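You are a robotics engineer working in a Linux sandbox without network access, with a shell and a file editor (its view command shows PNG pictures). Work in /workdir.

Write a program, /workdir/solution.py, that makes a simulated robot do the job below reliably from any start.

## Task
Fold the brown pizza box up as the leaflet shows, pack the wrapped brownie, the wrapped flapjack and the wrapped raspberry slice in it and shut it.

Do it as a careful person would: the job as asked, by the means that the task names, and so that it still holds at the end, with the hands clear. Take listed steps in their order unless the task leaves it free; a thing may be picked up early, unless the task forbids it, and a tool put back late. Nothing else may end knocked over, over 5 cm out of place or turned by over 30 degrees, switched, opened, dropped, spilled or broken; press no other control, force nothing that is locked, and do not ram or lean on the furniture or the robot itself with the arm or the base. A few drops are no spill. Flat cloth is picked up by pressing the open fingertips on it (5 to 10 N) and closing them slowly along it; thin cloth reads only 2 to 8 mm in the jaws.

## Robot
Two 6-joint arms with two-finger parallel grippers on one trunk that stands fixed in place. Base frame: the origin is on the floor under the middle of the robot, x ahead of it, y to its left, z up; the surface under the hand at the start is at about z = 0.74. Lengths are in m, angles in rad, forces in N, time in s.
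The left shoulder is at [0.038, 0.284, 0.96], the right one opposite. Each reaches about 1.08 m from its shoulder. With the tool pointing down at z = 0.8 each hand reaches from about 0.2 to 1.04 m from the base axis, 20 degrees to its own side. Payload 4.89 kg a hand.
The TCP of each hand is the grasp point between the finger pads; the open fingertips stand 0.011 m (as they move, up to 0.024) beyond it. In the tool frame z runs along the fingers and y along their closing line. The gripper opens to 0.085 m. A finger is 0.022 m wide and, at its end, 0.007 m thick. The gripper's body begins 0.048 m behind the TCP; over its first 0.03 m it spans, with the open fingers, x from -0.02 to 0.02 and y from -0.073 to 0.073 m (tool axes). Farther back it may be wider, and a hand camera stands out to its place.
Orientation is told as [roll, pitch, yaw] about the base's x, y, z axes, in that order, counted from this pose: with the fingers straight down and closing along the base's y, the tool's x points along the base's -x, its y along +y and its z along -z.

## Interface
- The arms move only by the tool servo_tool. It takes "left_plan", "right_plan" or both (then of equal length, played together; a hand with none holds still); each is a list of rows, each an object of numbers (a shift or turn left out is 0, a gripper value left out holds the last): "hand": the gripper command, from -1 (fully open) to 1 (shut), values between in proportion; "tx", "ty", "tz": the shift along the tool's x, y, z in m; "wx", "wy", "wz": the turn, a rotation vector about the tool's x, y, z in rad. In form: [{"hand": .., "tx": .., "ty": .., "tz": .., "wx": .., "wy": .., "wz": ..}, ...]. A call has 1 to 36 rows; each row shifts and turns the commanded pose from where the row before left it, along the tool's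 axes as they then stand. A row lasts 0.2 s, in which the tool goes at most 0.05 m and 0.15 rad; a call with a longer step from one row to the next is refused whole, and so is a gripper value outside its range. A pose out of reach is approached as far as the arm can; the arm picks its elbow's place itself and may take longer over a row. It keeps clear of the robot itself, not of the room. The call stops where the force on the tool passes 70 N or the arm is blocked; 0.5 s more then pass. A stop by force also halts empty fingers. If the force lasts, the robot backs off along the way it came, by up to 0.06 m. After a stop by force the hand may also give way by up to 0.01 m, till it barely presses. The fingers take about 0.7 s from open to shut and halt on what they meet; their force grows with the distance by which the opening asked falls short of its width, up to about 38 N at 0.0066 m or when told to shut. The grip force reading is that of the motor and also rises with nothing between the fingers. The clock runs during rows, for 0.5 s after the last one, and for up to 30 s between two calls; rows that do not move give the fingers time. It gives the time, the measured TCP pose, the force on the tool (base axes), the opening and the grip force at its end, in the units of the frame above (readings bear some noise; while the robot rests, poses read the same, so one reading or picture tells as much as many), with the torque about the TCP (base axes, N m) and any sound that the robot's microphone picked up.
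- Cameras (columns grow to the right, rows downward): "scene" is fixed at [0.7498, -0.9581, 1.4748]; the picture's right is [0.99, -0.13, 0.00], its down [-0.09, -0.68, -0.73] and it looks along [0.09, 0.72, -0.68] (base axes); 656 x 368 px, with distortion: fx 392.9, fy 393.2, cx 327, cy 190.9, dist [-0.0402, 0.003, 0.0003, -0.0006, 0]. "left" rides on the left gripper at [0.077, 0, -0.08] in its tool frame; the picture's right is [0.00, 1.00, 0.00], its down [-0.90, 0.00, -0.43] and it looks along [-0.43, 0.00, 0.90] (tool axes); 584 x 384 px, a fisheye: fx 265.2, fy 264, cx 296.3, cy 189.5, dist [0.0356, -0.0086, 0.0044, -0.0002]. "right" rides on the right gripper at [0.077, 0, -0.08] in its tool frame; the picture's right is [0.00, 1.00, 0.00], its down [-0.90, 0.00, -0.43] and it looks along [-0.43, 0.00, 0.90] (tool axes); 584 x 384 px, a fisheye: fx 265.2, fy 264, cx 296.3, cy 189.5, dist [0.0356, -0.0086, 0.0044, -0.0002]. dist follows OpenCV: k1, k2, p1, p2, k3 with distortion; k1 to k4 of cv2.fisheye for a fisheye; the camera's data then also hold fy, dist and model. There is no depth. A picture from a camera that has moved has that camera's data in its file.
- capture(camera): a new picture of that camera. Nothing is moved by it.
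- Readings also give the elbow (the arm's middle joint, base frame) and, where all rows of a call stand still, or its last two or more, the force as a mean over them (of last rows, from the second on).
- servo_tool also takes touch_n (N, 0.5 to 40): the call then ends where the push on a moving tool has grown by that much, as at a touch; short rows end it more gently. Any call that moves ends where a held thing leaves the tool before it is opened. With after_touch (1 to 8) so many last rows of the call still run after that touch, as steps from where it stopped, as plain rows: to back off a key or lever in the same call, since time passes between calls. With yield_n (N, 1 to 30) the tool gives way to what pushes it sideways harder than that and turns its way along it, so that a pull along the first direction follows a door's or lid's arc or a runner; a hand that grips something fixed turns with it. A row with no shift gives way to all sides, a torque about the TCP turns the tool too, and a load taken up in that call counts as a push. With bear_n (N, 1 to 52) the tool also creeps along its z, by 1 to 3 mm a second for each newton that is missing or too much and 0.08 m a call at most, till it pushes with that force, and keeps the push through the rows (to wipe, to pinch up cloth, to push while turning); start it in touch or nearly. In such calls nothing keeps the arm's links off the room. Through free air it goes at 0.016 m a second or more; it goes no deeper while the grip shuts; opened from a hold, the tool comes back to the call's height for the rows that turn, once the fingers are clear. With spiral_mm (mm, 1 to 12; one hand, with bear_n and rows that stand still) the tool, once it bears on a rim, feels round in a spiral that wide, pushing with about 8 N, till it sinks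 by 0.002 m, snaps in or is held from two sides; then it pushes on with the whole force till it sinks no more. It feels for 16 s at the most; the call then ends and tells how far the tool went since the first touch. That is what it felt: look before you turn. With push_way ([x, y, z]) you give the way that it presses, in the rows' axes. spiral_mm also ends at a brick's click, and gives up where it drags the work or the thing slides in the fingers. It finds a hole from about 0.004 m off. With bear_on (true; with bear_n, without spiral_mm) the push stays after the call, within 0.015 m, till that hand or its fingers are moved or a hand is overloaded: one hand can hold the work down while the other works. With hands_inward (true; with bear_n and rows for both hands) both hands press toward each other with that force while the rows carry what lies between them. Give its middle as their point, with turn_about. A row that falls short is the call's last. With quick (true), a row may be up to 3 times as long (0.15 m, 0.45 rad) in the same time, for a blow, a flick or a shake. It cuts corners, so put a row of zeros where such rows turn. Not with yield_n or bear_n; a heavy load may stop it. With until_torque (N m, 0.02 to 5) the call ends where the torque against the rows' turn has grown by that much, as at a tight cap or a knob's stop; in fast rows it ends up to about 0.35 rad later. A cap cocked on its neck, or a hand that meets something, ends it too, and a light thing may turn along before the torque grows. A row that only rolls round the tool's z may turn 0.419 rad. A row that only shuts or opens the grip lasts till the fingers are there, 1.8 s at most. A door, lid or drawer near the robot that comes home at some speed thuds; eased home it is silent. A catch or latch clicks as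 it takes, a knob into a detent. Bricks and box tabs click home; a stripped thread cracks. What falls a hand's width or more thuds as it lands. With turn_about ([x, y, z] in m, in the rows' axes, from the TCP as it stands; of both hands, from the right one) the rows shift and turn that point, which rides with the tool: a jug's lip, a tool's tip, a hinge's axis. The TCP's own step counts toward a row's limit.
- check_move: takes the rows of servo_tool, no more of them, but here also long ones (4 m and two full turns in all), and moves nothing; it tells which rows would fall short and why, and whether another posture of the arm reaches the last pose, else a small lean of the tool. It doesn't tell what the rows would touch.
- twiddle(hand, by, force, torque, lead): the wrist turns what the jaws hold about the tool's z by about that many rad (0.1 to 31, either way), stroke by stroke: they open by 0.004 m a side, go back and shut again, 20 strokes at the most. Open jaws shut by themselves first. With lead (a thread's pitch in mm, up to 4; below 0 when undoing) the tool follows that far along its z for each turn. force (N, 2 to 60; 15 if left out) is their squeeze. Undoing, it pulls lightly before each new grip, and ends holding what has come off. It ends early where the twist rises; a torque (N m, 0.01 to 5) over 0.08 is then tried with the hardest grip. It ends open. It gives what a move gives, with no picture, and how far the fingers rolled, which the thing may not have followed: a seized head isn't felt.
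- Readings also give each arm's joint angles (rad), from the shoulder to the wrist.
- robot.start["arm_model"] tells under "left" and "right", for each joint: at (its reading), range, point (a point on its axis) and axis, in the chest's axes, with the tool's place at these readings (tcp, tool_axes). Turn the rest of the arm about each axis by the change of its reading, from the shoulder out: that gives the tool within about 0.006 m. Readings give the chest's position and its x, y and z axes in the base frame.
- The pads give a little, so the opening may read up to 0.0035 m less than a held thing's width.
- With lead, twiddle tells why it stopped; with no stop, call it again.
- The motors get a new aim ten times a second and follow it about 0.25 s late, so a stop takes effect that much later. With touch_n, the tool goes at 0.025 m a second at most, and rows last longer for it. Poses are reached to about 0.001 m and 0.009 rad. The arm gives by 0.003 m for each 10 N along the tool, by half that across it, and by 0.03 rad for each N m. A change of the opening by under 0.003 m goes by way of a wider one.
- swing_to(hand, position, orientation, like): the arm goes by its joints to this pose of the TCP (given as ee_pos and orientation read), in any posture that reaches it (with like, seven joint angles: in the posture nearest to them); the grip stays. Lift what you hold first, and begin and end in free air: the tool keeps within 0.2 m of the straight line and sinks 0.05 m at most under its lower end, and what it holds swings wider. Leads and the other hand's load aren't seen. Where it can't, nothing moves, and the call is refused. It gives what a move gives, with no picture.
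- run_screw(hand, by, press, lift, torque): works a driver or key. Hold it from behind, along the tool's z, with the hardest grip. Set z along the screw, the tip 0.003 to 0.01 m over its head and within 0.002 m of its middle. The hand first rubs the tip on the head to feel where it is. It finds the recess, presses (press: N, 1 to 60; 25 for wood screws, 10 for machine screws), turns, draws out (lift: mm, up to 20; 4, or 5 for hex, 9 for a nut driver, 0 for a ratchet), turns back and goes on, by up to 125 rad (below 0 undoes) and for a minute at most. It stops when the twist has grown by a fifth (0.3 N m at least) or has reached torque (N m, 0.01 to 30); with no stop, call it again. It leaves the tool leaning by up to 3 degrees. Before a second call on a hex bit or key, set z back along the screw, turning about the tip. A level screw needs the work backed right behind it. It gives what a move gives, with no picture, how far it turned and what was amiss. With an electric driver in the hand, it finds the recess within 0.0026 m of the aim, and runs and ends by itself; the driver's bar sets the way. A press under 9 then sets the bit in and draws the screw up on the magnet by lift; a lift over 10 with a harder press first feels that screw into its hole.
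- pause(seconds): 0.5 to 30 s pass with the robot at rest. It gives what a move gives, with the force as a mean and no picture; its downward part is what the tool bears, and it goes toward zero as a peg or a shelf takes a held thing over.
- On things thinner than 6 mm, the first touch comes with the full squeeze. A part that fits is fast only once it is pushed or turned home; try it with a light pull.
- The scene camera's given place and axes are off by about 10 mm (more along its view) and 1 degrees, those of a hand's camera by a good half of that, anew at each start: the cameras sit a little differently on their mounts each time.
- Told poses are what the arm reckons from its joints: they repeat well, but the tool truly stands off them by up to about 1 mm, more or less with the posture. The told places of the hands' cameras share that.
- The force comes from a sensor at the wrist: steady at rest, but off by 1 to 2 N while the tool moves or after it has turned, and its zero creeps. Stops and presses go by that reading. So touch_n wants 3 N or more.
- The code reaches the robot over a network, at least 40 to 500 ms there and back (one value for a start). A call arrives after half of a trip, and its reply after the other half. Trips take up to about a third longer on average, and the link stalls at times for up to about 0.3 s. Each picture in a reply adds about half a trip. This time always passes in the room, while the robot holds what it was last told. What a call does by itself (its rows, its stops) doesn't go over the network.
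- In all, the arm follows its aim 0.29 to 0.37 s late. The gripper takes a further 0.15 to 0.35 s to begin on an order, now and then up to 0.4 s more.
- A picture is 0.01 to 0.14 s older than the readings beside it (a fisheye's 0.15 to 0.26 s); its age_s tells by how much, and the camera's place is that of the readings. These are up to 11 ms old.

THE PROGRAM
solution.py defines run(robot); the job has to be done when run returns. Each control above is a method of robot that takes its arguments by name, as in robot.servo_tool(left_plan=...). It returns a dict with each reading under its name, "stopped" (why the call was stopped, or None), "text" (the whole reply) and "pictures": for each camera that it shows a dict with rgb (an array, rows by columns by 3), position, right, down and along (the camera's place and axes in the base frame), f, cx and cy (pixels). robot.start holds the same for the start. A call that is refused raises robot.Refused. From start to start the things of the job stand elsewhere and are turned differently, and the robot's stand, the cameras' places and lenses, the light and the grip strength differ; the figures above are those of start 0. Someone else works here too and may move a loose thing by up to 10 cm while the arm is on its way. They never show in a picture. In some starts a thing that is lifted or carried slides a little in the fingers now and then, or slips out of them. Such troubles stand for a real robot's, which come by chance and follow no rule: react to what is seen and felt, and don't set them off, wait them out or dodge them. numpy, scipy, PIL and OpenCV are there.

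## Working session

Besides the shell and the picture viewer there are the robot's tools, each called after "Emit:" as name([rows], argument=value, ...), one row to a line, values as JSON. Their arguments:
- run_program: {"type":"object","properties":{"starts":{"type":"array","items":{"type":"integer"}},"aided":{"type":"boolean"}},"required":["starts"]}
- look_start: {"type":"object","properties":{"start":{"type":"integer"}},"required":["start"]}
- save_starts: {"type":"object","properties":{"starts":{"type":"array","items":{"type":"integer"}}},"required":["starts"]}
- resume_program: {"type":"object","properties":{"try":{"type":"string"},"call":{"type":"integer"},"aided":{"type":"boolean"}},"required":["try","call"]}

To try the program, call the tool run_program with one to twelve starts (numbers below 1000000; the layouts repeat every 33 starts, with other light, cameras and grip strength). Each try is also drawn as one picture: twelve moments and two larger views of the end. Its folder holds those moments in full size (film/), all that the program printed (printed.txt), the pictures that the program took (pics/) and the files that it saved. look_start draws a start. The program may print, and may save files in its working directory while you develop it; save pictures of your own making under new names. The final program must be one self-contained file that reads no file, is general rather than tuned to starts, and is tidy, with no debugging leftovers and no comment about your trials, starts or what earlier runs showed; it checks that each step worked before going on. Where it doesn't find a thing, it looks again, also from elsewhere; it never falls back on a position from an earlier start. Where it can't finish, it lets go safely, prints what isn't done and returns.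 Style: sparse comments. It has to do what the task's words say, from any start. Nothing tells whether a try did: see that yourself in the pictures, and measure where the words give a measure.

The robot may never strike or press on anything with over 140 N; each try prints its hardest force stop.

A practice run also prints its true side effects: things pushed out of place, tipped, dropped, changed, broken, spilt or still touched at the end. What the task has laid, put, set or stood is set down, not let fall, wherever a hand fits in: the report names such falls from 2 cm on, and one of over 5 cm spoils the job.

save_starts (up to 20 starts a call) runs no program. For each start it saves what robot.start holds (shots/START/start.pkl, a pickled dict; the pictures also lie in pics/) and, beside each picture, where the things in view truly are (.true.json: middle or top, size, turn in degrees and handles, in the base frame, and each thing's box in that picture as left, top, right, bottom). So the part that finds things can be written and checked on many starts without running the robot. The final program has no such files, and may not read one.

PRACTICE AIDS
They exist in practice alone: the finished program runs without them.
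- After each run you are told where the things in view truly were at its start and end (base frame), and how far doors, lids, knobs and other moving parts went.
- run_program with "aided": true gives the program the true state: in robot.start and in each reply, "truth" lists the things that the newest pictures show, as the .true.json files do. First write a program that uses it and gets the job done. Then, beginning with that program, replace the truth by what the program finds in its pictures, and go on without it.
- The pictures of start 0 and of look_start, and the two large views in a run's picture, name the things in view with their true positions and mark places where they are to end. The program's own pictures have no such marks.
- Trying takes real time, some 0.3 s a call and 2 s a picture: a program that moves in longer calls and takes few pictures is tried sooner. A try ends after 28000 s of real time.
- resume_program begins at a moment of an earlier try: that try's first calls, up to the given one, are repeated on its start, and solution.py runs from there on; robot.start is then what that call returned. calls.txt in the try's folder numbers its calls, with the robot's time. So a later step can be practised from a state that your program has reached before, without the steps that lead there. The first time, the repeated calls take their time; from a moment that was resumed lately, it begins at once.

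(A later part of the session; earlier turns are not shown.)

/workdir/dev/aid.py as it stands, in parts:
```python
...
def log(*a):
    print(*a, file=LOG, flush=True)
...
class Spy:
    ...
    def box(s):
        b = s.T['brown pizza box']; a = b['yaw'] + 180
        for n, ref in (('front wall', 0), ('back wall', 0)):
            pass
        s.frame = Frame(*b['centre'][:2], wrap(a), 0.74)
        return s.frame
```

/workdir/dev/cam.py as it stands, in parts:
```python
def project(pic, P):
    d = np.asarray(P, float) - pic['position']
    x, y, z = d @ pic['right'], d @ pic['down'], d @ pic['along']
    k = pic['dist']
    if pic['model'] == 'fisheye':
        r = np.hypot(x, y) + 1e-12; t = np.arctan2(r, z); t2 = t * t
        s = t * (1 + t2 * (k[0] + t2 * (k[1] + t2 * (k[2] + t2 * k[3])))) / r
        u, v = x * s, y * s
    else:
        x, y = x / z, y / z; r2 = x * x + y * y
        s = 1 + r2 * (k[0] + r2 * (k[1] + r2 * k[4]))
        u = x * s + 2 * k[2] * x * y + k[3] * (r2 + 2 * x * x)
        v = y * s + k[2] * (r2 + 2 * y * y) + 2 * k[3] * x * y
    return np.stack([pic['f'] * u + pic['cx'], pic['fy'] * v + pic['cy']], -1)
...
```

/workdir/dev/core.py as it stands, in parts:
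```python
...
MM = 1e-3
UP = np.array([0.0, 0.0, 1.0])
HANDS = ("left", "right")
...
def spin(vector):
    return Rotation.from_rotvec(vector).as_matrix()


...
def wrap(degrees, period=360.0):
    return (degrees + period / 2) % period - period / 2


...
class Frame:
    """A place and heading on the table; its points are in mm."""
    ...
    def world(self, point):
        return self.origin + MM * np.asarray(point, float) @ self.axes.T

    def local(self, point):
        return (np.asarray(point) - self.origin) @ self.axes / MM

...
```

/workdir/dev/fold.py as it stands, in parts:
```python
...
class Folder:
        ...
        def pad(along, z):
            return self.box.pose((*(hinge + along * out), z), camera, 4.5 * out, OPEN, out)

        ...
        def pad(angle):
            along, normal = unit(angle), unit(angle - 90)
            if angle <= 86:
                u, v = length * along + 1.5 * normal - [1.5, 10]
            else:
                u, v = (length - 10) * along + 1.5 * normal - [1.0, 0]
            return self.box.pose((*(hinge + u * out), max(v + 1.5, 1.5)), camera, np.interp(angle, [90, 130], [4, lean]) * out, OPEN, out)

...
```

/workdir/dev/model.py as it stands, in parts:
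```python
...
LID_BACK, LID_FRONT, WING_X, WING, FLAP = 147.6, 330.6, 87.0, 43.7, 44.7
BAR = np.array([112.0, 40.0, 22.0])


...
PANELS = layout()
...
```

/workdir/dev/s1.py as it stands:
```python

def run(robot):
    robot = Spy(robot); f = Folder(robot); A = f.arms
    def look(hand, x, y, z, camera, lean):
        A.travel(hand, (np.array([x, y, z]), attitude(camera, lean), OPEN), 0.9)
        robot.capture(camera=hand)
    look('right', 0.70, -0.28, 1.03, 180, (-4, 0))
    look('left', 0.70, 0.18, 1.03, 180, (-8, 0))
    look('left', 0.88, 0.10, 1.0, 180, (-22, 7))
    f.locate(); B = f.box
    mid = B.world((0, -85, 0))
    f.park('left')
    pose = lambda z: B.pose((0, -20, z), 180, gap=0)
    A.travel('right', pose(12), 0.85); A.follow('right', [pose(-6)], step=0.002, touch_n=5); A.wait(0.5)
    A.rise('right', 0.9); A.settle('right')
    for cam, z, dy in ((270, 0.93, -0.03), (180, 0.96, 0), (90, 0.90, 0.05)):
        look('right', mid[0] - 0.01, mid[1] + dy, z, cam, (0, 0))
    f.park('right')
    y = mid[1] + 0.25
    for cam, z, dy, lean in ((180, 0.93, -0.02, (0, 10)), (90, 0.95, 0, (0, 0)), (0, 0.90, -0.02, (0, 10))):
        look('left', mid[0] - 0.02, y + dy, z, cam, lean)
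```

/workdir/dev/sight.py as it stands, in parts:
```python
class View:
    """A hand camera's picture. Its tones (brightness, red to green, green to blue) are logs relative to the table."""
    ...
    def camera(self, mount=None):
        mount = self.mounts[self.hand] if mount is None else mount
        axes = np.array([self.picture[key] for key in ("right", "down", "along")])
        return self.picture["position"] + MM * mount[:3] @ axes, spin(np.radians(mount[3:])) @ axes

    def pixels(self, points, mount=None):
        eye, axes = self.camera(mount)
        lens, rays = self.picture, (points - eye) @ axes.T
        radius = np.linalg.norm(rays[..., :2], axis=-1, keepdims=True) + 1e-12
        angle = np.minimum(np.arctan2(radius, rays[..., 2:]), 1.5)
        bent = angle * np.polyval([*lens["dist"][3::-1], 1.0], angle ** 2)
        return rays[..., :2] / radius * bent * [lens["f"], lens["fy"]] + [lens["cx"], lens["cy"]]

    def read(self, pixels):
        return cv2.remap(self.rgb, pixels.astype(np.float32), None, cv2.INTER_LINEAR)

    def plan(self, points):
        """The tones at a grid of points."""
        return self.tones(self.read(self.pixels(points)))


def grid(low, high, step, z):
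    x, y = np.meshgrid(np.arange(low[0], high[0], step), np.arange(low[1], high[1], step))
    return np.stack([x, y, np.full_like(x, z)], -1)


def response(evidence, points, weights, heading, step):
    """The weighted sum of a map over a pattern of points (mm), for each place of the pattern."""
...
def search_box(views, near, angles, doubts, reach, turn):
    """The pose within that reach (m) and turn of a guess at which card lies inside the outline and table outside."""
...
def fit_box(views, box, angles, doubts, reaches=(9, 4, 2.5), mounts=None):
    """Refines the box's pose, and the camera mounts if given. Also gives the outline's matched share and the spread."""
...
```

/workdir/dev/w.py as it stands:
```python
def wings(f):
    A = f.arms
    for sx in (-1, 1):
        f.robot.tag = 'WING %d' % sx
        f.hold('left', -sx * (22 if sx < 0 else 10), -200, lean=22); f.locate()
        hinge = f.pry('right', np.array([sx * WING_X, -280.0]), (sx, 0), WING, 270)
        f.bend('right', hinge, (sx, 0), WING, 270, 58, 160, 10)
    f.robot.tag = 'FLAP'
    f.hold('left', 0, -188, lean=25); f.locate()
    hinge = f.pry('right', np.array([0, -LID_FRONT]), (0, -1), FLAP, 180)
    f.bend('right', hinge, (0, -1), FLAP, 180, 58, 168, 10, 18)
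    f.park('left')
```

```bash
cd /workdir; cat > dev/sight2.py <<'E'


def hinge_angle(views, box, angles, hinge, candidates):
    """The angle at which the box best covers the card that is seen; of those that look alike, the expected one."""
    cells = grid(-260 * np.ones(2), 260 * np.ones(2), 2.0, 0.0) + [0, -140 * (hinge_side(hinge) < 0), 0]
    corner, scores = cells[0, 0, :2], -0.05 * np.abs(np.subtract(candidates, angles.get(hinge, 0.0)))
    for view in views:
        card, eye = cardness(view.plan(box.world(cells))), box.local(view.camera()[0])
        for i, angle in enumerate(candidates):
            cover = np.zeros(card.shape, np.uint8)
            for name in PANELS:
                shade = shadow(eye, name, {**angles, hinge: angle})
                cv2.fillConvexPoly(cover, np.int32((shade - corner) * 8 + 0.5), 1, shift=4)
            scores[i] += np.sum(card[cover > 0])
    return candidates[int(np.argmax(scores))]


def table_edges(view, table):
    """The x of the table's near edge and the y of its left end."""
    step = 0.002

    def strongest(tones):
        smooth = cv2.blur(tones, (5, 1))
        jump = np.abs(np.roll(smooth, 3, 1) - np.roll(smooth, -3, 1)) @ [0.3, 1, 1]
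        grey = np.abs(np.roll(smooth, -4, 1)) @ [0.1, 1, 1] < 0.12
        return 8 + int(np.argmax(np.median(jump * grey * (np.roll(smooth, 4, 1)[..., 0] > -2), 0)[8:-8]))

    near = 0.48 + step * strongest(view.plan(grid((0.48, 0.0), (0.76, 0.34), step, table)))
    cells = grid((near + 0.01, 0.28), (near + 0.3, 0.64), step, table).transpose(1, 0, 2)[:, ::-1]
    return near, cells[0, strongest(view.plan(cells)), 1]


def likeness(tones, name):
    colour, slack = WRAPPERS[name]
    return np.clip(1.5 - np.sum(((tones - colour) / slack) ** 2, -1), 0, 1)


def search_bar(view, name, low, high, table):
    """The place with that bar's colour at both ends of a white label and none round it; also how well it matches."""
    step = 0.003
    cells = grid(np.subtract(low, 0.08), np.add(high, 0.08), step, table + BAR[2] * MM)
    tones = view.plan(cells)
    colour, label = likeness(tones, name), likeness(tones, "label")
    end, middle = grid((29, -15), (54, 16), 6, 0)[..., :2].reshape(-1, 2), grid((-15, -15), (16, 16), 6, 0)[..., :2].reshape(-1, 2)
    ring = np.array([(x, y) for x in range(-56, 57, 8) for y in (-32, 32)] + [(x, y) for x in (-68, 68) for y in range(-18, 19, 4)])
    best = -np.inf, None
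    for heading in range(0, 180, 9):
        def mean(evidence, points):
            return response(evidence, points, 1 / len(points), heading, step)
        score = np.minimum(np.minimum(mean(colour, end), mean(colour, -end)), 1.5 * mean(label, middle)) - mean(colour, ring)
        if score.max() > best[0]:
            best = score.max(), Frame(*cells.reshape(-1, 3)[score.argmax(), :2], heading, table)
    return best


def fit_bar(view, name, bar):
    """Refines a bar's pose by the outlines of its two coloured ends."""
    step = 0.001
    cells = grid(bar.origin - 0.085, bar.origin + 0.085, step, bar.origin[2] + BAR[2] * MM)
    colour = cv2.GaussianBlur(likeness(view.plan(cells), name), (0, 0), 1.0)
    eye, best = (view.camera()[0] - bar.origin) / MM, (-np.inf, bar)
    block = np.array([(x, y, z) for x in (LABEL / 2, BAR[0] / 2) for y in (-BAR[1] / 2, BAR[1] / 2) for z in (0, BAR[2])])
    for heading in bar.heading + np.arange(-12, 12.1, 1.5):
        cover = np.zeros((161, 161), np.uint8)
        for side in (-1, 1):
            corners = block * [side, 1, 1] @ spin(UP * np.radians(heading)).T
            shade = eye[:2] + (corners[:, :2] - eye[:2]) * (eye[2] - BAR[2]) / (eye[2] - corners[:, 2:])
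            cv2.fillConvexPoly(cover, cv2.convexHull(np.int32((shade + 80) * 16)), 1, shift=4)
        rim = cover - cv2.GaussianBlur(np.float32(cover), (0, 0), 3.0)
        score = cv2.filter2D(colour, -1, rim, borderType=cv2.BORDER_CONSTANT)[70:-70, 70:-70]
        if score.max() > best[0]:
            best = score.max(), Frame(*cells[70:-70, 70:-70].reshape(-1, 3)[score.argmax(), :2], heading, bar.origin[2])
    return best[1]
E
python3 - <<'E'
s=open('/workdir/dev/model.py').read()
s=s.replace('''BAR = np.array([112.0, 40.0, 22.0])
''','''BAR, LABEL = np.array([112.0, 40.0, 22.0]), 45.0
BARS = ("brownie", "flapjack", "raspberry slice")
WRAPPERS = {"brownie": ((-1.1, 0.35, 0.2), (0.65, 0.2, 0.2)), "flapjack": ((-0.35, 0.26, 0.75), (0.7, 0.18, 0.3)),
            "raspberry slice": ((-0.25, 0.43, -0.05), (0.7, 0.22, 0.14)), "label": ((0.1, 0.02, 0.03), (0.6, 0.1, 0.12))}
''')
open('/workdir/dev/model.py','w').write(s)
E
cat > tmp/bt.py <<'E'
import sys,glob,pickle,time,json
for f in ('core','model','sight','sight2'): exec(open(f'dev/{f}.py').read())
np.set_printoptions(precision=1,suppress=True,linewidth=200)
def test(v,tr,tag):
    o=[]
    for n in BARS:
        t0=time.time(); s,b=search_bar(v,n,(0.55,-0.15),(1.15,0.5),0.74); T=[t for t in tr if t['name']=='wrapped '+n]
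        if s>0.25: b=fit_bar(v,n,b)
        o.append('%.2f'%s+(' (%5.1f %5.1f %5.1f)'%(*((b.origin[:2]-T[0]['centre'][:2])*1000),wrap(b.heading-T[0]['yaw'],180)) if T and s>0.25 else ' unseen' if not T else ' ---'))
    print(tag,*['%-26s'%a for a in o],'%.1fs'%(time.time()-t0))
if sys.argv[1]=='shots':
  for s in range(33):
    st=pickle.load(open(f'shots/{s}/start.pkl','rb')); tr=[]
    for f in glob.glob(f'shots/{s}/pics/*.true.json'):
        d=json.load(open(f)); tr+=d if isinstance(d,list) else d.get('things',d)
    v=View(st['pictures']['left'],'left',{'left':np.zeros(6)},0.74); test(v,tr,'%2d %s'%(s,np.array(table_edges(v,0.74))*1000))
else:
 for R in sys.argv[1:]:
    mounts={h:np.zeros(6) for h in HANDS}; V=[]; TR=[]
    for f in sorted(glob.glob(R+'/p0*.pkl')):
        p,tr,rd=pickle.load(open(f,'rb')); V.append(View(p,'left' if f[-5]=='l' else 'right',mounts,0.74)); TR+=tr
    B=search_box(V[:2],Frame(0.78,-0.15,0,0.74),{},{},0.25,180); fit_box(V,B,{},{},(16,9,4,2.5),mounts)
    print(R,table_edges(V[1],0.74))
    for v in V: test(v,TR,v.hand[0])
E
python3 tmp/bt.py runs/036_start*; python3 tmp/bt.py shots
```

```text
runs/036_start14 (0.628, np.float64(0.40000000000000013))
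r 0.78 ( -8.0  -4.0   0.0)   0.67 (  1.0  -5.0  -0.5)   0.98 ( -1.0  -2.0  -4.0)   0.6s
l 0.80 ( -3.0   5.0   0.0)   0.94 ( -8.0  -1.0   1.0)   0.97 (  7.0  -3.0   0.5)   0.6s
l 0.00 ---                   0.82 ( -5.0  -1.0   1.0)   0.99 (  4.0  -2.0   0.5)   0.8s
r 0.08 ---                   0.00 ---                   0.01 ---                   0.6s
r 0.70 ( -9.0  -5.0   1.5)   0.21 ---                   0.82 ( -3.0  -2.0  -4.0)   0.7s
r 0.02 ---                   0.00 ---                   0.00 ---                   0.5s
l 0.80 (  0.0  -5.0   0.0)   0.75 (  0.0  -5.0  -0.5)   0.00 ---                   0.5s
l 0.04 ---                   0.00 ---                   0.99 ( -5.0   0.0   0.5)   0.7s
l 0.50 (  1.0  -7.0   1.5)   0.00 ---                   0.00 ---                   0.6s
runs/036_start21 (0.63, np.float64(0.40000000000000013))
r 0.73 (  1.0  -9.0  -1.0)   0.82 ( -5.0  -8.0   0.0)   0.75 ( -3.0  -3.0   0.5)   0.6s
l 0.63 (  0.0   6.0  -1.0)   0.96 ( -6.0   3.0   0.0)   0.98 (  2.0   1.0   8.0)   0.6s
l 0.06 ---                   0.46 ( -4.0   4.0   0.0)   0.99 (  1.0  -1.0  -4.0)   0.6s
r 0.02 ---                   0.01 ---                   0.00 ---                   0.5s
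r 0.07 ---                   0.85 ( -4.0  -7.0   0.0)   0.65 (  6.0  -3.0  -1.0)   0.6s
r 0.00 ---                   0.00 ---                   0.00 ---                   0.4s
l 0.71 ( -4.0   0.0   0.5)   0.87 ( -3.0  -4.0   0.0)   0.94 ( -2.0  -2.0   0.5)   0.5s
l 0.02 ---                   0.83 ( -4.0   2.0   0.0)   0.00 ---                   0.5s
l 0.15 ---                   0.74 ( -2.0  -3.0   0.0)   0.00 ---                   0.5s
runs/036_start3 (0.632, np.float64(0.39800000000000013))
r 0.86 (  1.0  -9.0  -0.5)   0.71 (-10.0 -12.0   0.0)   0.98 ( -5.0  -6.0  -1.0)   0.5s
l 0.75 ( -4.0   1.0  -0.5)   0.80 ( -8.0   3.0  -1.5)   0.97 ( -2.0  -1.0   2.0)   0.5s
l 0.01 ---                   0.80 ( -5.0  -6.0   0.0)   0.96 ( -1.0   0.0   2.0)   0.5s
r 0.10 ---                   0.00 ---                   0.04 ---                   0.4s
r 0.87 (  1.0  -8.0  -0.5)   0.79 (-10.0  -9.0   0.0)   0.98 ( -5.0  -5.0  -1.0)   0.5s
r 0.03 ---                   0.00 ---                   0.00 ---                   0.4s
l 0.78 ( -4.0   2.0  -0.5)   0.04 ---                   0.30 ( -3.0 -18.0  23.0)   0.4s
l 0.04 ---                   0.80 ( -4.0  -6.0   0.0)   0.96 ( -1.0  -1.0   0.5)   0.4s
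l 0.09 ---                   0.00 ---                   0.00 ---                   0.4s
runs/036_start8 (0.584, np.float64(0.4480000000000002))
r 0.45 ( 14.0  -7.0  -0.5)   0.52 ( -6.0  -6.0   1.0)   0.87 (  2.0  -5.0  -6.0)   0.5s
l 0.79 (  0.0  -3.0  -0.5)   0.82 ( -5.0  -2.0  -0.5)   0.95 ( 10.0  -1.0   0.0)   0.5s
l 0.04 ---                   0.88 ( 11.0   1.0  -0.5)   0.96 (  0.0  -2.0   0.0)   0.5s
 0 [620. 400.] 0.76 (-12.0  12.0  -5.5)   0.81 (-10.0  15.0  -0.5)   0.91 (-14.0  11.0   0.5)   0.6s
 1 [578. 438.] 0.71 (  5.0  -5.0   0.5)   0.72 ( -9.0 -11.0  -0.5)   0.86 (-18.0  -1.0  -4.5)   0.5s
 2 [570. 498.] 0.81 (-14.0  -2.0   0.0)   0.93 (-11.0   3.0   0.5)   1.00 (-13.0   0.0  -3.0)   0.4s
 3 [614. 390.] 0.61 (-19.0   8.0   1.0)   0.49 (-50.0  -8.0   3.0)   0.80 (-29.0   2.0  -1.0)   0.4s
 4 [582. 454.] 0.85 (  0.0   5.0   0.5)   0.85 ( -1.0   3.0  -5.0)   0.63 ( -1.0   2.0  -0.5)   0.5s
 5 [580. 558.] 0.97 (  8.0  -1.0   0.0)   0.90 ( 10.0  -1.0   0.5)   0.96 ( 20.0  -1.0   0.0)   0.6s
 6 [666. 346.] 0.18 ---                   0.69 (-18.0   9.0   1.5)   0.95 (-17.0  10.0  -0.5)   0.4s
 7 [572. 340.] 0.60 (-10.0  -9.0  -1.5)   0.50 (-16.0  -2.0   0.5)   0.99 ( -7.0  -8.0   0.0)   0.4s
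 8 [578. 450.] 0.79 ( -5.0   6.0  -0.5)   0.00 ---                   0.93 ( -7.0   5.0   0.0)   0.4s
 9 [576. 388.] 0.69 ( -8.0  -1.0   1.0)   0.76 (  7.0  -5.0   0.5)   0.70 (-48.0   0.0  -9.0)   0.4s
10 [576. 340.] 0.82 ( -4.0  -6.0   0.5)   0.84 ( -9.0  -2.0   0.0)   0.95 ( -9.0  -4.0   0.0)   0.4s
11 [612. 396.] 0.81 (-11.0  -9.0   1.0)   0.85 (-12.0  -5.0   1.0)   0.81 ( -9.0  -8.0   2.0)   0.4s
12 [618. 392.] 0.70 (-14.0   9.0  -0.5)   0.00 ---                   0.00 ---                   0.4s
13 [578. 498.] 0.69 (  1.0   4.0  -1.0)   0.80 (-10.0   7.0   0.0)   0.96 (-15.0   3.0  -0.5)   0.5s
14 [624. 398.] 0.57 ( -4.0  16.0   0.0)   0.77 (-12.0  14.0  -0.5)   0.00 ---                   0.4s
15 [574. 402.] 0.81 ( -6.0   4.0   0.5)   0.85 ( -9.0   0.0   2.0)   0.95 ( -8.0   2.0   1.0)   0.4s
16 [576. 400.] 0.73 ( -7.0  -2.0   0.0)   0.81 ( -9.0   2.0  -0.5)   0.23 ---                   0.4s
17 [566. 362.] 0.76 ( -9.0   9.0   0.0)   0.73 ( -7.0  11.0  -2.0)   0.02 ---                   0.4s
18 [576. 402.] 0.76 (-11.0   4.0   0.5)   0.00 ---                   0.96 (  3.0   3.0  -0.5)   0.5s
19 [568. 350.] 0.88 (-10.0  12.0  -0.5)   0.83 (-15.0   6.0  -1.0)   0.94 (-14.0   4.0  -3.5)   0.4s
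20 [580. 438.] 0.84 ( -2.0  -5.0  -3.5)   0.81 ( -2.0 -13.0  -1.0)   0.89 ( -2.0  -3.0   1.5)   0.4s
21 [628. 398.] 0.68 ( -3.0   6.0  -1.0)   0.90 ( -9.0   2.0   0.0)   0.89 ( -6.0   0.0   0.5)   0.6s
22 [572. 452.] 0.80 (-12.0   7.0   0.0)   0.82 (-11.0  10.0   0.0)   0.00 ---                   0.4s
23 [632. 492.] 0.80 ( -2.0   0.0   0.0)   0.82 ( -6.0  -3.0   0.0)   0.94 ( -4.0  -5.0  -1.5)   0.5s
24 [578. 388.] 0.87 ( -4.0 -10.0  -0.5)   0.84 ( -5.0 -12.0  -0.5)   0.85 (  0.0 -14.0  -0.5)   0.6s
25 [574. 398.] 0.80 ( -7.0  -2.0   0.0)   0.79 (-13.0   3.0   0.5)   0.97 ( -6.0   4.0  -5.0)   0.6s
26 [580. 454.] 0.89 ( -2.0   3.0  -0.5)   0.00 ---                   1.00 ( 11.0  -3.0   0.0)   0.6s
27 [578. 542.] 0.79 ( -7.0   2.0   0.0)   0.80 ( -9.0   1.0   0.5)   0.58 ( -8.0  -4.0  -0.5)   0.6s
28 [620. 394.] 0.69 (-16.0  -2.0   1.0)   0.80 (-12.0  -2.0   1.0)   0.91 (-10.0  -5.0  -4.0)   0.6s
29 [578. 490.] 0.43 ( -6.0  -7.0  -0.5)   0.81 (-11.0 -10.0  -0.5)   0.99 ( -8.0  -5.0  -0.5)   0.6s
30 [630. 396.] 0.80 ( 10.0  -5.0  -1.0)   0.82 ( -5.0   3.0   0.0)   0.00 ---                   0.5s
31 [570. 502.] 0.80 (-12.0  -2.0   0.5)   0.43 (-13.0  -2.0  -1.0)   0.83 (-10.0   2.0  -3.5)   0.6s
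32 [570. 398.] 0.85 ( -7.0   1.0  -0.5)   0.87 ( -9.0   1.0  -0.5)   0.65 ( -4.0  -3.0   0.5)   0.6s
```

```bash
cd /workdir; cat > tmp/bv.py <<'E'
import sys,glob,pickle,time
for f in ('core','model','sight','sight2'): exec(open(f'dev/{f}.py').read())
outs=[]
for R,ks in (('runs/036_start21',(1,6)),('runs/036_start8',(1,)),('runs/036_start14',(1,))):
    mounts={h:np.zeros(6) for h in HANDS}; V=[]; TR=[]
    for f in sorted(glob.glob(R+'/p0*.pkl')):
        p,tr,rd=pickle.load(open(f,'rb')); V.append(View(p,'left' if f[-5]=='l' else 'right',mounts,0.74)); TR+=tr
    B=search_box(V[:2],Frame(0.78,-0.15,0,0.74),{},{},0.25,180); fit_box(V,B,{},{},(16,9,4,2.5),mounts)
    for k in ks:
      row=[]
      for n in BARS:
        T=[t for t in TR if t['name']=='wrapped '+n][0]; F=Frame(*T['centre'][:2],T['yaw'],0.74); v=V[k]
        X=F.world(grid((-80,-45),(80,45),0.5,22)); im=np.clip(v.read(v.pixels(X))*170,0,255).astype(np.uint8)[...,::-1].copy()
        ev=cv2.cvtColor(np.uint8(likeness(v.plan(X),n)*255),cv2.COLOR_GRAY2BGR)
        for I in (im,ev):
            cv2.rectangle(I,(48,50),(272,130),(0,255,0),1); cv2.rectangle(I,(115,50),(205,130),(0,255,0),1)
        row+=[im,ev]
      outs.append(np.hstack(row))
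cv2.imwrite('tmp/m.png',np.vstack(outs))
E
python3 tmp/bv.py
```

```text
(no output)
```

View /workdir/tmp/m.png

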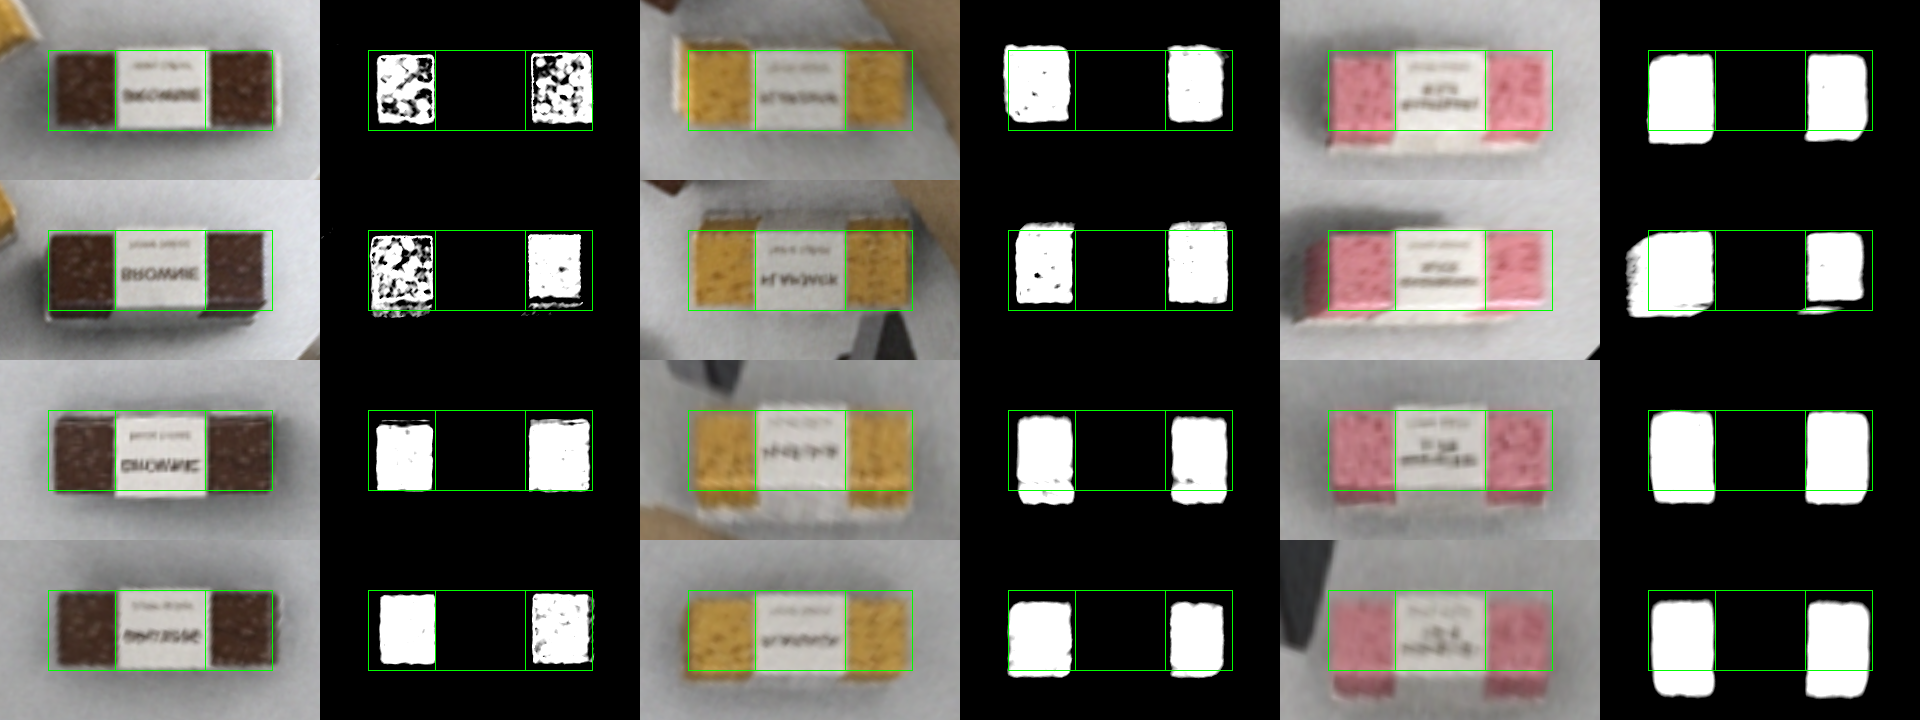

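```bash
cd /workdir; python3 - <<'E'
s=open('dev/sight2.py').read()
s=s[:s.index('def fit_bar')]+'''def fit_bar(view, name, bar):
    """Refines a bar's pose by the middles of its two coloured ends."""
    cells = grid((-72, -38), (73, 39), 1.0, BAR[2])
    for _ in range(2):
        colour = cv2.GaussianBlur(likeness(view.plan(bar.world(cells)), name), (0, 0), 1.5) > 0.35
        eye, ends = bar.local(view.camera()[0]), []
        for side in (-1, 1):
            patch = cells[colour & (side * cells[..., 0] > 12)]
            if len(patch) < 300:
                return bar
            middle = patch.mean(0)
            ends.append(bar.world(middle + (middle - eye) * FILLING_DEPTH / (eye[2] - BAR[2])))
        along = ends[1] - ends[0]
        bar = Frame(*np.mean(ends, 0)[:2], np.degrees(np.arctan2(along[1], along[0])), bar.origin[2])
    return bar
'''
s=s.replace("end, middle = grid((29, -15), (54, 16), 6, 0)","end, middle = grid((27, -15), (52, 16), 6, 0)")
open('dev/sight2.py','w').write(s)
s=open('dev/model.py').read()
s=s.replace("BAR, LABEL = np.array([112.0, 40.0, 22.0]), 45.0","BAR, FILLING_DEPTH = np.array([112.0, 40.0, 22.0]), 7.0").replace("((-1.1, 0.35, 0.2), (0.65, 0.2, 0.2))","((-1.1, 0.42, 0.23), (0.65, 0.27, 0.22))")
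open('dev/model.py','w').write(s)
E
python3 tmp/bt.py runs/036_start* | grep -v '^r'; python3 tmp/bt.py shots | cut -c1-95 | sed -n '1,33p' | awk '{print $1,$4}' | tr '\n' ' '
```

```text
l 0.81 (  1.1   0.7  -0.2)   0.89 ( -0.5   2.6   0.0)   1.00 ( -1.8   0.9   0.5)   0.5s
l 0.01 ---                   0.86 (  0.5   3.4   0.8)   1.00 ( -1.3   1.3   0.6)   0.4s
l 0.84 ( -0.7   2.8  -0.8)   0.71 (  0.7   5.2   0.3)   0.00 ---                   0.5s
l 0.04 ---                   0.00 ---                   1.00 ( -0.6   2.4   0.4)   0.5s
l 0.32 ( -0.3   6.8   4.1)   0.00 ---                   0.00 ---                   0.5s
l 0.76 (  1.6   1.0  -0.3)   0.91 (  0.3  -1.4   0.2)   1.00 (  0.8   1.0  -0.8)   0.5s
l 0.07 ---                   0.43 (  5.7   2.0  -6.9)   0.96 (  1.9   3.9  -0.8)   0.5s
l 0.78 (  3.0   4.8  -2.1)   0.97 (  0.7   1.2  -0.4)   0.90 (  3.4   3.7  -2.0)   0.5s
l 0.03 ---                   0.90 (  1.0   0.5   0.1)   0.00 ---                   0.5s
l 0.08 ---                   0.71 (  1.2   3.6  -1.8)   0.00 ---                   0.4s
l 0.77 (  3.6  -0.9   0.1)   0.82 (  1.7  -3.4  -0.4)   0.92 (  4.7  -2.9  -0.4)   0.5s
l 0.01 ---                   0.95 (  1.9  -1.3  -0.5)   0.97 (  4.2  -1.1  -0.4)   0.5s
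l 0.69 (  4.4   0.3   1.9)   0.05 ---                   0.32 (  4.6 -10.0  11.1)   0.5s
l 0.03 ---                   0.99 (  1.9  -1.7  -0.3)   0.97 (  4.1  -1.8  -0.3)   0.5s
l 0.06 ---                   0.00 ---                   0.00 ---                   0.5s
l 0.82 (  5.0   1.5  -0.6)   0.93 (  2.1  -0.2  -0.1)   1.00 (  2.2  -0.1   0.2)   0.5s
l 0.05 ---                   0.96 (  3.1  -0.1  -0.0)   0.97 (  3.0   2.1   0.2)   0.4s
0 0.81 1 0.74 2 0.89 3 0.56 4 0.83 5 0.91 6 0.14 7 0.52 8 0.83 9 0.63 10 0.83 11 0.80 12 0.75 13 0.78 14 0.53 15 0.93 16 0.81 17 0.68 18 0.73 19 0.88 20 0.81 21 0.78 22 0.77 23 0.83 24 0.82 25 0.83 26 0.88 27 0.81 28 0.49 29 0.34 30 0.88 31 0.75 32 0.89 
```

```bash
cd /workdir; sed -i 's/22.0\]), 7.0/22.0]), 4.0/' dev/model.py; cat > tmp/g.py <<'E'
import sys,glob,pickle,time
for f in ('core','model','sight','sight2'): exec(open(f'dev/{f}.py').read())
np.set_printoptions(precision=2,suppress=True,linewidth=200)
for R in sys.argv[1:]:
    mounts={h:np.zeros(6) for h in HANDS}; o=[]
    for f in sorted(glob.glob(R+'/p0*_[lr].pkl')):
        p,tr,rd=pickle.load(open(f,'rb')); v=View(p,'left' if f[-5]=='l' else 'right',mounts,0.74)
        g=np.median(((p['rgb']+2.0)/v.rgb).reshape(-1,3),0); o.append(f[-5]+str(View.tones(g)))
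    print(R,*sorted(o,key=lambda a:a[0]))
E
python3 tmp/g.py runs/036_start* runs/035_start22 runs/029_start22
```

```text
runs/036_start14 l[5.22 0.02 0.04] l[5.29 0.02 0.05] l[5.26 0.02 0.04] l[5.25 0.02 0.04] l[5.28 0.02 0.04] r[5.04 0.01 0.03] r[4.98 0.01 0.02] r[5.14 0.01 0.03] r[5.05 0.01 0.03]
runs/036_start21 l[4.93 0.11 0.14] l[4.89 0.11 0.14] l[4.87 0.11 0.14] l[4.79 0.11 0.14] l[4.93 0.1  0.13] r[5.01 0.07 0.1 ] r[4.73 0.07 0.1 ] r[4.84 0.07 0.1 ] r[4.8  0.06 0.1 ]
runs/036_start3 l[ 5.27 -0.08 -0.  ] l[ 5.18 -0.08 -0.  ] l[ 5.21 -0.08 -0.  ] l[ 5.22 -0.08 -0.01] l[ 5.27 -0.08 -0.01] r[ 5.23 -0.04 -0.  ] r[ 5.16 -0.04 -0.01] r[ 5.07 -0.04 -0.01] r[ 5.11 -0.03  0.  ]
runs/036_start8 l[4.91 0.01 0.04] l[4.97 0.01 0.04] r[ 5.01 -0.01  0.04]
runs/035_start22 l[5.02 0.06 0.08] l[5.05 0.07 0.08] l[5.03 0.06 0.08] l[5.09 0.06 0.08]
runs/029_start22 l[5.21 0.06 0.07] r[5.26 0.04 0.06]
```

```bash
cd /workdir; mkdir -p dev/old; cp dev/core.py dev/model.py dev/sight.py dev/sight2.py dev/aid.py dev/fold.py dev/old/; mv dev/t?.py dev/t9_ok.py dev/e?.py dev/w.py dev/s1.py dev/lib0.py dev/cam.py dev/fold.py dev/old/; rm dev/sight2.py
cat > dev/model.py <<'E'


# The blank in mm, from the middle of its floor: y runs to the front wall, z up from the table.
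CARD = 3.0
SIDE_X, END_Y, EAR_Y, WALL, INNER_Y, FRONT_EDGE = 91.5, 96.5, 93.2, 51.1, 154.2, 203.6
LID_BACK, LID_FRONT, WING_X, WING, FLAP = 147.6, 330.6, 87.0, 43.7, 44.7
BAR = np.array([112.0, 40.0, 22.0])
SLOTS = {"brownie": 49.0, "flapjack": -3.0, "raspberry slice": -55.0}
# Tones as in View, and how far they may stray.
WRAPPERS = {"brownie": ((-1.1, 0.42, 0.23), (0.65, 0.27, 0.22)),
            "flapjack": ((-0.35, 0.26, 0.75), (0.7, 0.18, 0.3)),
            "raspberry slice": ((-0.25, 0.43, -0.05), (0.7, 0.22, 0.14)),
            "label": ((0.1, 0.02, 0.03), (0.6, 0.1, 0.12))}


def strip(y0, half0, y1, half1):
    return [(-half0, y0), (half0, y0), (half1, y1), (-half1, y1)]


def layout():
    """Each panel's parent, the way it extends from its hinge, and its outline, which begins on the hinge."""
    panels = {
        "floor": (None, (0, 1), strip(-END_Y, SIDE_X, END_Y, SIDE_X)),
        "front": ("floor", (0, 1), strip(END_Y, SIDE_X, END_Y + WALL, SIDE_X)),
        "top": ("front", (0, 1), strip(END_Y + WALL, 89.4, INNER_Y, 89.4)),
        "inner": ("top", (0, 1), strip(INNER_Y, 89.4, FRONT_EDGE, 86.3)),
        "back": ("floor", (0, -1), strip(-END_Y, SIDE_X, -LID_BACK, SIDE_X)),
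        "lid": ("back", (0, -1), strip(-LID_BACK, 88.5, -LID_FRONT, 88.5)),
        "flap": ("lid", (0, -1), strip(-LID_FRONT, 83.2, -LID_FRONT - FLAP, 71))}
    side = [(SIDE_X, -EAR_Y), (143.1, -EAR_Y), (143.1, EAR_Y), (SIDE_X, EAR_Y)]
    ear = [(93.9, EAR_Y), (141.2, EAR_Y), (141.2, 133), (131, 153.2), (93.9, 153.2)]
    tab = [(33, FRONT_EDGE), (67, FRONT_EDGE), (66, FRONT_EDGE + 3), (34, FRONT_EDGE + 3)]
    wing = [(WING_X, -152.5), (109, -164.5), (WING_X + WING, -200), (WING_X + WING, -309.5), (WING_X, -326)]
    for sx in (-1, 1):
        panels["side", sx] = "floor", (sx, 0), np.multiply(side, (sx, 1))
        panels["tab", sx] = "inner", (0, 1), np.multiply(tab, (sx, 1))
        panels["wing", sx] = "lid", (sx, 0), np.multiply(wing, (sx, 1))
        for sy in (-1, 1):
            panels["ear", sx, sy] = ("side", sx), (0, sy), np.multiply(ear, (sx, sy))
    return {name: (parent, np.array(out, float), np.array(outline, float))
            for name, (parent, out, outline) in panels.items()}


PANELS = layout()


def grid(low, high, step, z=0.0):
    x, y = np.meshgrid(np.arange(low[0], high[0], step), np.arange(low[1], high[1], step))
    return np.stack([x, y, np.full(x.shape, z, float)], -1)


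def patch(low, high, step=6.0):
    """Points all over a rectangle, its rim included."""
    x, y = (np.linspace(a, b, int((b - a) / step) + 2) for a, b in zip(low, high))
    return np.array([(a, b, 0.0) for a in x for b in y])


def folded(name, flat, angles, face=0.0):
    """Where points of a panel lie with the hinges at these angles; face -1 is the outer one, 1 the inner."""
    points = np.column_stack([flat, np.full(len(flat), face * CARD / 2)])
    while name != "floor":
        parent, out, outline = PANELS[name]
        hinge = np.array([*outline[0], 0.0])
        points = hinge + (points - hinge) @ spin(np.radians(angles.get(name, 0.0)) * np.cross([*out, 0.0], UP)).T
        name = parent
    return points + UP * CARD / 2


def card_points(angles):
    """Points all over the box."""
    parts = []
    for name, (_, _, outline) in PANELS.items():
        flat = patch(outline.min(0), outline.max(0))[:, :2]
        inside = [cv2.pointPolygonTest(np.float32(outline), tuple(point), True) > -1 for point in flat]
        parts.append(folded(name, flat[inside], angles))
    return np.vstack(parts)


def cast(eye, points):
    """Where the lines of sight through the points meet the table."""
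    return eye[:2] + (points[:, :2] - eye[:2]) * (eye[2] / np.maximum(eye[2] - points[:, 2:], eye[2] / 4))


def shadow(eye, name, angles):
    return np.vstack([cast(eye, folded(name, PANELS[name][2], angles, face)) for face in (-1, 1)])


def cover(eye, angles, corner, step, shape):
    """A map of the table that the box hides from the eye."""
    hidden = np.zeros(shape, np.uint8)
    for name in PANELS:
        corners = np.int32((shadow(eye, name, angles) - corner) / step * 16)
        cv2.fillConvexPoly(hidden, cv2.convexHull(corners), 1, shift=4)
    return hidden


def silhouette(eye, angles, doubts):
    """The box's outline from the eye: points, their tangents, casts on the table, normals there and doubts."""
    parts = []
    for name, (_, _, outline) in PANELS.items():
        flat, way = [], []
        for a, b in zip(outline, np.roll(outline, -1, 0)):
            length = np.linalg.norm(b - a)
            for s in np.arange(4, length - 3, 7):
                flat.append(a + (b - a) * s / length)
                way.append((b - a) / length)
        flat = np.array(flat)
        middle = folded(name, flat, angles)
        tangent, half = folded(name, flat + way, angles) - middle, folded(name, flat, angles, 1) - middle
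        shade = cast(eye, middle)
        normal = (cast(eye, middle + tangent) - shade) @ [[0, 1], [-1, 0]]
        normal /= np.linalg.norm(normal, axis=1, keepdims=True) + 1e-9
        normal *= np.sign(np.sum(normal * (shade - shadow(eye, name, angles).mean(0)), 1, keepdims=True))
        points = middle + half * np.sign(np.sum(normal * (cast(eye, middle + half) - shade), 1, keepdims=True))
        doubt = np.where(middle[:, 2] < 0.7 * eye[2], 0.0, np.inf)
        for hinge, by in doubts.items():
            moved = folded(name, flat, {**angles, hinge: angles.get(hinge, 0.0) + by})
            doubt = np.hypot(doubt, np.sum(normal * (cast(eye, moved) - shade), 1))
        parts.append((points, tangent, cast(eye, points), normal, doubt))
    points, tangent, shade, normal, doubt = map(np.concatenate, zip(*parts))
    hidden, free = cover(eye, angles, -700, 1.0, (1400, 1400)), doubt < 8
    for off in (2.5, 7):
        column, row = np.clip(np.int32(shade + off * normal + 700.5), 0, 1399).T
        free &= hidden[row, column] == 0
    return points[free], tangent[free], shade[free], normal[free], doubt[free]
E
cat > dev/sight.py <<'E'


class Camera:
    """What is learnt of a hand's camera: how far it sits off its told place (mm, degrees) and the table's colour."""

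    def __init__(self):
        self.mount, self.white = np.zeros(6), None


def tones_of(rgb):
    red, green, blue = np.moveaxis(rgb + 1e-3, -1, 0)
    return np.log(np.stack([(red + green + blue) / 3, red / green, green / blue], -1))


def warmth_of(tones):
    return tones[..., 1] + tones[..., 2]


def cardness(tones):
    """1 for card, -1 for the table, 0 for what is too dark to tell."""
    return np.clip((warmth_of(tones) - 0.24) / 0.15, -1, 1) * (tones[..., 0] > -0.9)


def likeness(tones, name):
    colour, slack = WRAPPERS[name]
    return np.clip(1.5 - np.sum(((tones - colour) / slack) ** 2, -1), 0, 1)


class View:
    """A hand camera's picture. Its tones (brightness, red to green, green to blue) are logs relative to the table."""

    def __init__(self, picture, camera, table):
        self.picture, self.camera = picture, camera
        self.rgb = picture["rgb"].astype(np.float32) + 2
        spots = grid((0.68, -0.6), (0.92, 0.35), 0.005, table)
        if camera.white is None:
            tones = self.plan(spots).reshape(-1, 3)
            tones = tones[tones[:, 0] > np.percentile(tones[:, 0], 90) - 0.5]
            light, red, green = np.median(tones[warmth_of(tones) < np.percentile(warmth_of(tones), 10) + 0.1], 0)
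            colour = np.exp([red, 0, -green])
            camera.white = colour / colour.mean() * np.exp(light)
        self.rgb /= camera.white
        tones = self.plan(spots)
        grey = tones[(np.abs(warmth_of(tones)) < 0.1) & (tones[..., 0] > -0.7), 0]
        if len(grey) > 100:
            self.rgb /= np.exp(np.median(grey))

    def eye(self, mount=None):
        mount = self.camera.mount if mount is None else mount
        axes = np.array([self.picture[key] for key in ("right", "down", "along")])
        return self.picture["position"] + MM * mount[:3] @ axes, spin(np.radians(mount[3:])) @ axes

    def pixels(self, points, mount=None):
        eye, axes = self.eye(mount)
        lens, rays = self.picture, (points - eye) @ axes.T
        radius = np.linalg.norm(rays[..., :2], axis=-1, keepdims=True) + 1e-12
        angle = np.minimum(np.arctan2(radius, rays[..., 2:]), 1.5)
        bent = angle * np.polyval([*lens["dist"][3::-1], 1.0], angle ** 2)
        return rays[..., :2] / radius * bent * [lens["f"], lens["fy"]] + [lens["cx"], lens["cy"]]

    def read(self, pixels):
        return cv2.remap(self.rgb, pixels.astype(np.float32), None, cv2.INTER_LINEAR)

    def plan(self, points):
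        """The tones at a grid of points."""
        return tones_of(self.read(self.pixels(points)))


def response(evidence, points, weights, heading, step):
    """The weighted sum of a map over a pattern of points (mm), for each place of the pattern."""
    cells = np.round(points[:, :2] @ spin(UP * np.radians(heading))[:2, :2].T * MM / step).astype(int)
    size = np.abs(cells).max(initial=1)
    kernel = np.zeros((2 * size + 1, 2 * size + 1), np.float32)
    np.add.at(kernel, (cells[:, 1] + size, cells[:, 0] + size), weights)
    return cv2.filter2D(evidence.astype(np.float32), -1, kernel, borderType=cv2.BORDER_CONSTANT)


def table_edges(view, table):
    """The x of the table's near edge and the y of its left end."""
    def strongest(cells):
        smooth = cv2.blur(view.plan(cells), (5, 1))
        jump = np.abs(np.roll(smooth, 3, 1) - np.roll(smooth, -3, 1)) @ [0.3, 1, 1]
        clear = (np.abs(np.roll(smooth, -4, 1)) @ [0.1, 1, 1] < 0.12) & (np.roll(smooth, 4, 1)[..., 0] > -2)
        return cells[0, 8 + np.argmax(np.median(jump * clear, 0)[8:-8])]

    near = strongest(grid((0.48, 0.0), (0.76, 0.34), 0.002, table))[0]
    return near, strongest(grid((near + 0.01, 0.28), (near + 0.3, 0.64), 0.002, table).transpose(1, 0, 2)[:, ::-1])[1]


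def search_box(views, near, angles, doubts, reach, turn):
    """The pose within that reach (m) and turn of a guess at which card lies inside the outline and table outside."""
    step = 0.005
    cells = grid(near.origin - reach - 0.42, near.origin + reach + 0.42, step, near.origin[2])
    inside = np.abs(cells - near.origin).max(-1) < reach
    layers = []
    for view in views:
        _, _, shade, normal, _ = silhouette(near.local(view.eye()[0]), angles, doubts)
        layers.append((cardness(view.plan(cells)), np.vstack([shade - 9 * normal, shade + 9 * normal]),
                       np.repeat([1.0, -1.0], len(shade))))
    best = -np.inf, near
    for heading in near.heading + np.arange(-turn, turn + 1, 3):
        score = np.where(inside, sum(response(*layer, heading, step) for layer in layers), -np.inf)
        if score.max() > best[0]:
            x, y, z = cells.reshape(-1, 3)[score.argmax()]
            best = score.max(), Frame(x, y, wrap(heading), z)
    return best[1]


def trace(view, box, angles, doubts, reach):
    """Looks for the card's edge within reach (mm) of the expected outline; also counts the points in sight."""
    points, tangent, shade, normal, doubt = silhouette(box.local(view.eye()[0]), angles, doubts)
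    at = view.pixels(box.world(points))
    across = (view.pixels(box.world(points + tangent)) - at) @ [[0, 1], [-1, 0]]
    across /= np.linalg.norm(across, axis=1, keepdims=True) + 1e-9
    scale = np.sum(across * (view.pixels(box.world(np.pad(shade + normal, ((0, 0), (0, 1))))) - at), 1)
    across, scale = across * np.sign(scale)[:, None], np.abs(scale)
    offsets = np.arange(-32, 33)
    rgb = view.read(at[:, None] + offsets[:, None] * across[:, None])
    step = cv2.filter2D(rgb[..., 0] - rgb[..., 2], -1, np.float32([[1, 2, 2, 0, -2, -2, -1]]) / 5)
    tones = tones_of(cv2.blur(rgb, (3, 1)))
    inner, outer = np.roll(tones, 4, 1), np.roll(tones, -4, 1)
    lit = (inner[..., 0] > -1.3) & (outer[..., 0] > -0.9) & (scale > 0.15)[:, None]
    edge = (np.abs(warmth_of(inner) - 0.52) < 0.27) & (warmth_of(inner - outer) > 0.2)
    near = np.abs(offsets) <= np.clip((reach + 2 * doubt) * scale, 2, 26)[:, None]
    peak = (step >= np.roll(step, 1, 1)) & (step > np.roll(step, -1, 1))
    strength = step * (near & lit & peak & edge)
    rows, best = np.arange(len(at)), strength.argmax(1)
    before, top, after = (step[rows, np.clip(best + i, 0, 64)] for i in (-1, 0, 1))
    shift = offsets[best] + 0.6 + 0.5 * (before - after) / np.minimum(before - 2 * top + after, -1e-6)
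    found = strength.max(1) > 0.04
    parts = points, at + shift[:, None] * across, across, np.hypot(0.6, (0.3 + doubt) * scale)
    return [part[found] for part in parts], int(np.sum(lit[:, 32] | found))


def fit_box(views, box, angles, doubts, reaches=(10, 4, 2.5), cameras=()):
    """Refines the box's pose and the mounts of these cameras. Also gives the outline's matched share and the spread."""
    def moved(values):
        return Frame(*(box.origin[:2] + MM * values[:2]), box.heading + values[2], box.origin[2])

    def misses(values):
        frame, mounts = moved(values), dict(zip(cameras, values[3:].reshape(-1, 6)))
        errors = [np.sum((view.pixels(frame.world(points), mounts.get(view.camera)) - target) * across, 1) / spread
                  for view, ((points, target, across, spread), _) in zip(views, traces)]
        return np.concatenate(errors + [values / slack])

    slack = np.array([50, 50, 20] + [5, 5, 12, 0.6, 0.6, 0.6] * len(cameras))
    for reach in reaches:
        traces = [trace(view, box, angles, doubts, reach) for view in views]
        start = np.concatenate([np.zeros(3)] + [camera.mount for camera in cameras])
        fit = least_squares(misses, start, loss="cauchy", f_scale=max(1.0, reach / 3))
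        box = moved(fit.x)
        for camera, mount in zip(cameras, fit.x[3:].reshape(-1, 6)):
            camera.mount = mount
    good = np.sum(np.abs(fit.fun[:-len(slack)]) < 2)
    spread = np.sqrt(np.diag(np.linalg.inv(fit.jac.T @ fit.jac + 1e-6 * np.eye(len(slack)))))[:3] * [1, 1, 2]
    return box, good / max(sum(seen for _, seen in traces), 30), spread.max()


def hinge_angle(views, box, angles, hinge, candidates):
    """The angle at which the box best covers the card that is seen; of those that look alike, the expected one."""
    cells = grid((-320, -480), (320, 340), 2.0)
    scores = -0.5 * np.abs(np.subtract(candidates, angles.get(hinge, 0.0)))
    for view in views:
        card, eye = cardness(view.plan(box.world(cells))), box.local(view.eye()[0])
        scores += [np.sum(card * cover(eye, {**angles, hinge: angle}, cells[0, 0, :2], 2.0, card.shape))
                   for angle in candidates]
    return float(candidates[int(np.argmax(scores))])


def search_bar(view, name, low, high, table):
    """The place with that bar's colour at both ends of a white label and none round it; also how well it matches."""
    step = 0.003
    cells = grid(np.subtract(low, 0.08), np.add(high, 0.08), step, table + BAR[2] * MM)
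    tones = view.plan(cells)
    colour, label = likeness(tones, name), likeness(tones, "label")
    end, middle, ring = patch((27, -15), (51, 15)), patch((-15, -15), (15, 15)), patch((-68, -32), (68, 32))
    ring = ring[np.any(np.abs(ring[:, :2]) >= (68, 32), 1)]
    best = -np.inf, None
    for heading in range(0, 180, 9):
        one, other, between, around = (response(evidence, points, 1 / len(points), heading, step) for evidence, points
                                       in ((colour, end), (colour, -end), (label, middle), (colour, ring)))
        score = np.minimum(np.minimum(one, other), 1.5 * between) - around
        if score.max() > best[0]:
            best = score.max(), Frame(*cells.reshape(-1, 3)[score.argmax(), :2], heading, table)
    return best


def fit_bar(view, name, bar):
    """Refines a bar's pose by the middles of its two coloured ends, which lie a little under its top."""
    cells = grid((-72, -38), (73, 39), 1.0, BAR[2] - 4)
    for _ in range(2):
        colour = cv2.GaussianBlur(likeness(view.plan(bar.world(cells)), name), (0, 0), 1.5) > 0.35
        ends = [cells[colour & (side * cells[..., 0] > 12)] for side in (-1, 1)]
        if min(map(len, ends)) < 300:
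            break
        one, other = (bar.world(end.mean(0)) for end in ends)
        bar = Frame(*(one + other)[:2] / 2, direction(other - one), bar.origin[2])
    return bar
E
python3 - <<'E'
import pickle
st=pickle.load(open('/workdir/shots/0/start.pkl','rb')); print(st.keys()); print(st['text'][:200])
import json
print({k:(v if k!='joints' else v[:2]) for k,v in st['arm_model']['left'].items()} if isinstance(st['arm_model']['left'],dict) else st['arm_model']['left'][:2])
E
grep -h -i "heard" runs/029_start22/calls.txt | cut -c1-300; head -5 runs/029_start22/calls.txt | cut -c1-300
```

```text
dict_keys(['stopped', 'text', 't', 'left_ee_pos', 'left_orientation', 'left_ft_force', 'left_moment', 'left_grip_width', 'left_grasp_force', 'left_joint angles', 'left_elbow', 'right_ee_pos', 'right_orientation', 'right_ft_force', 'right_moment', 'right_grip_width', 'right_grasp_force', 'right_joint angles', 'right_elbow', 'chest position', 'chest axes', 'pictures', 'arm_model'])
t: 0.0
left_ee_pos: [0.5204, 0.2083, 1.0624]
left_orientation: [0.0, 0.0, 0.0]
left_ft_force: [0.0, 0.0, 0.0]
left_moment: [0.0, 0.0, 0.0]
left_grip_width: 0.0851
left_grasp_force: 0.0
left_joint angl
{'at': [0.16319, 0.01204, 0.0, 1.76558, 1.77762, 1.57115, 0.16301], 'range': [[-2.96706, 2.96706], [-1.65806, 1.95477], [0.0, 0.0], [0.03491, 2.86234], [-1.15192, 4.76475], [-2.96706, 2.96706], [-3.05433, 3.05433]], 'point': [[0.06, 0.42, 0.0], [0.0376, 0.2838, 0.0], [0.0376, 0.2838, 0.0], [0.0639, 0.4123, 0.425], [0.4425, 0.3499, 0.3445], [0.4218, 0.2246, 0.3445], [0.5205, 0.2084, 0.2445]], 'axis': [[0.0, 0.0, -1.0], [0.1625, 0.9867, 0.0], [0.0, 0.0, 0.0], [0.1625, 0.9867, 0.0], [-0.1625, -0.9867, 0.0], [0.9867, -0.1625, 0.0002], [-0.0002, -0.0003, 1.0]], 'slides': [False, False, False, False, False, False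, False], 'tcp': [0.5205, 0.2084, 0.1025], 'tool_axes': [[-1.0, 0.0002, -0.0002], [0.0002, 1.0, 0.0003], [0.0002, 0.0003, -1.0]]}
1 3.8 s servo_tool
2 4.8 s servo_tool
3 7.5 s servo_tool
4 13.6 s servo_tool
5 14.6 s servo_tool
```

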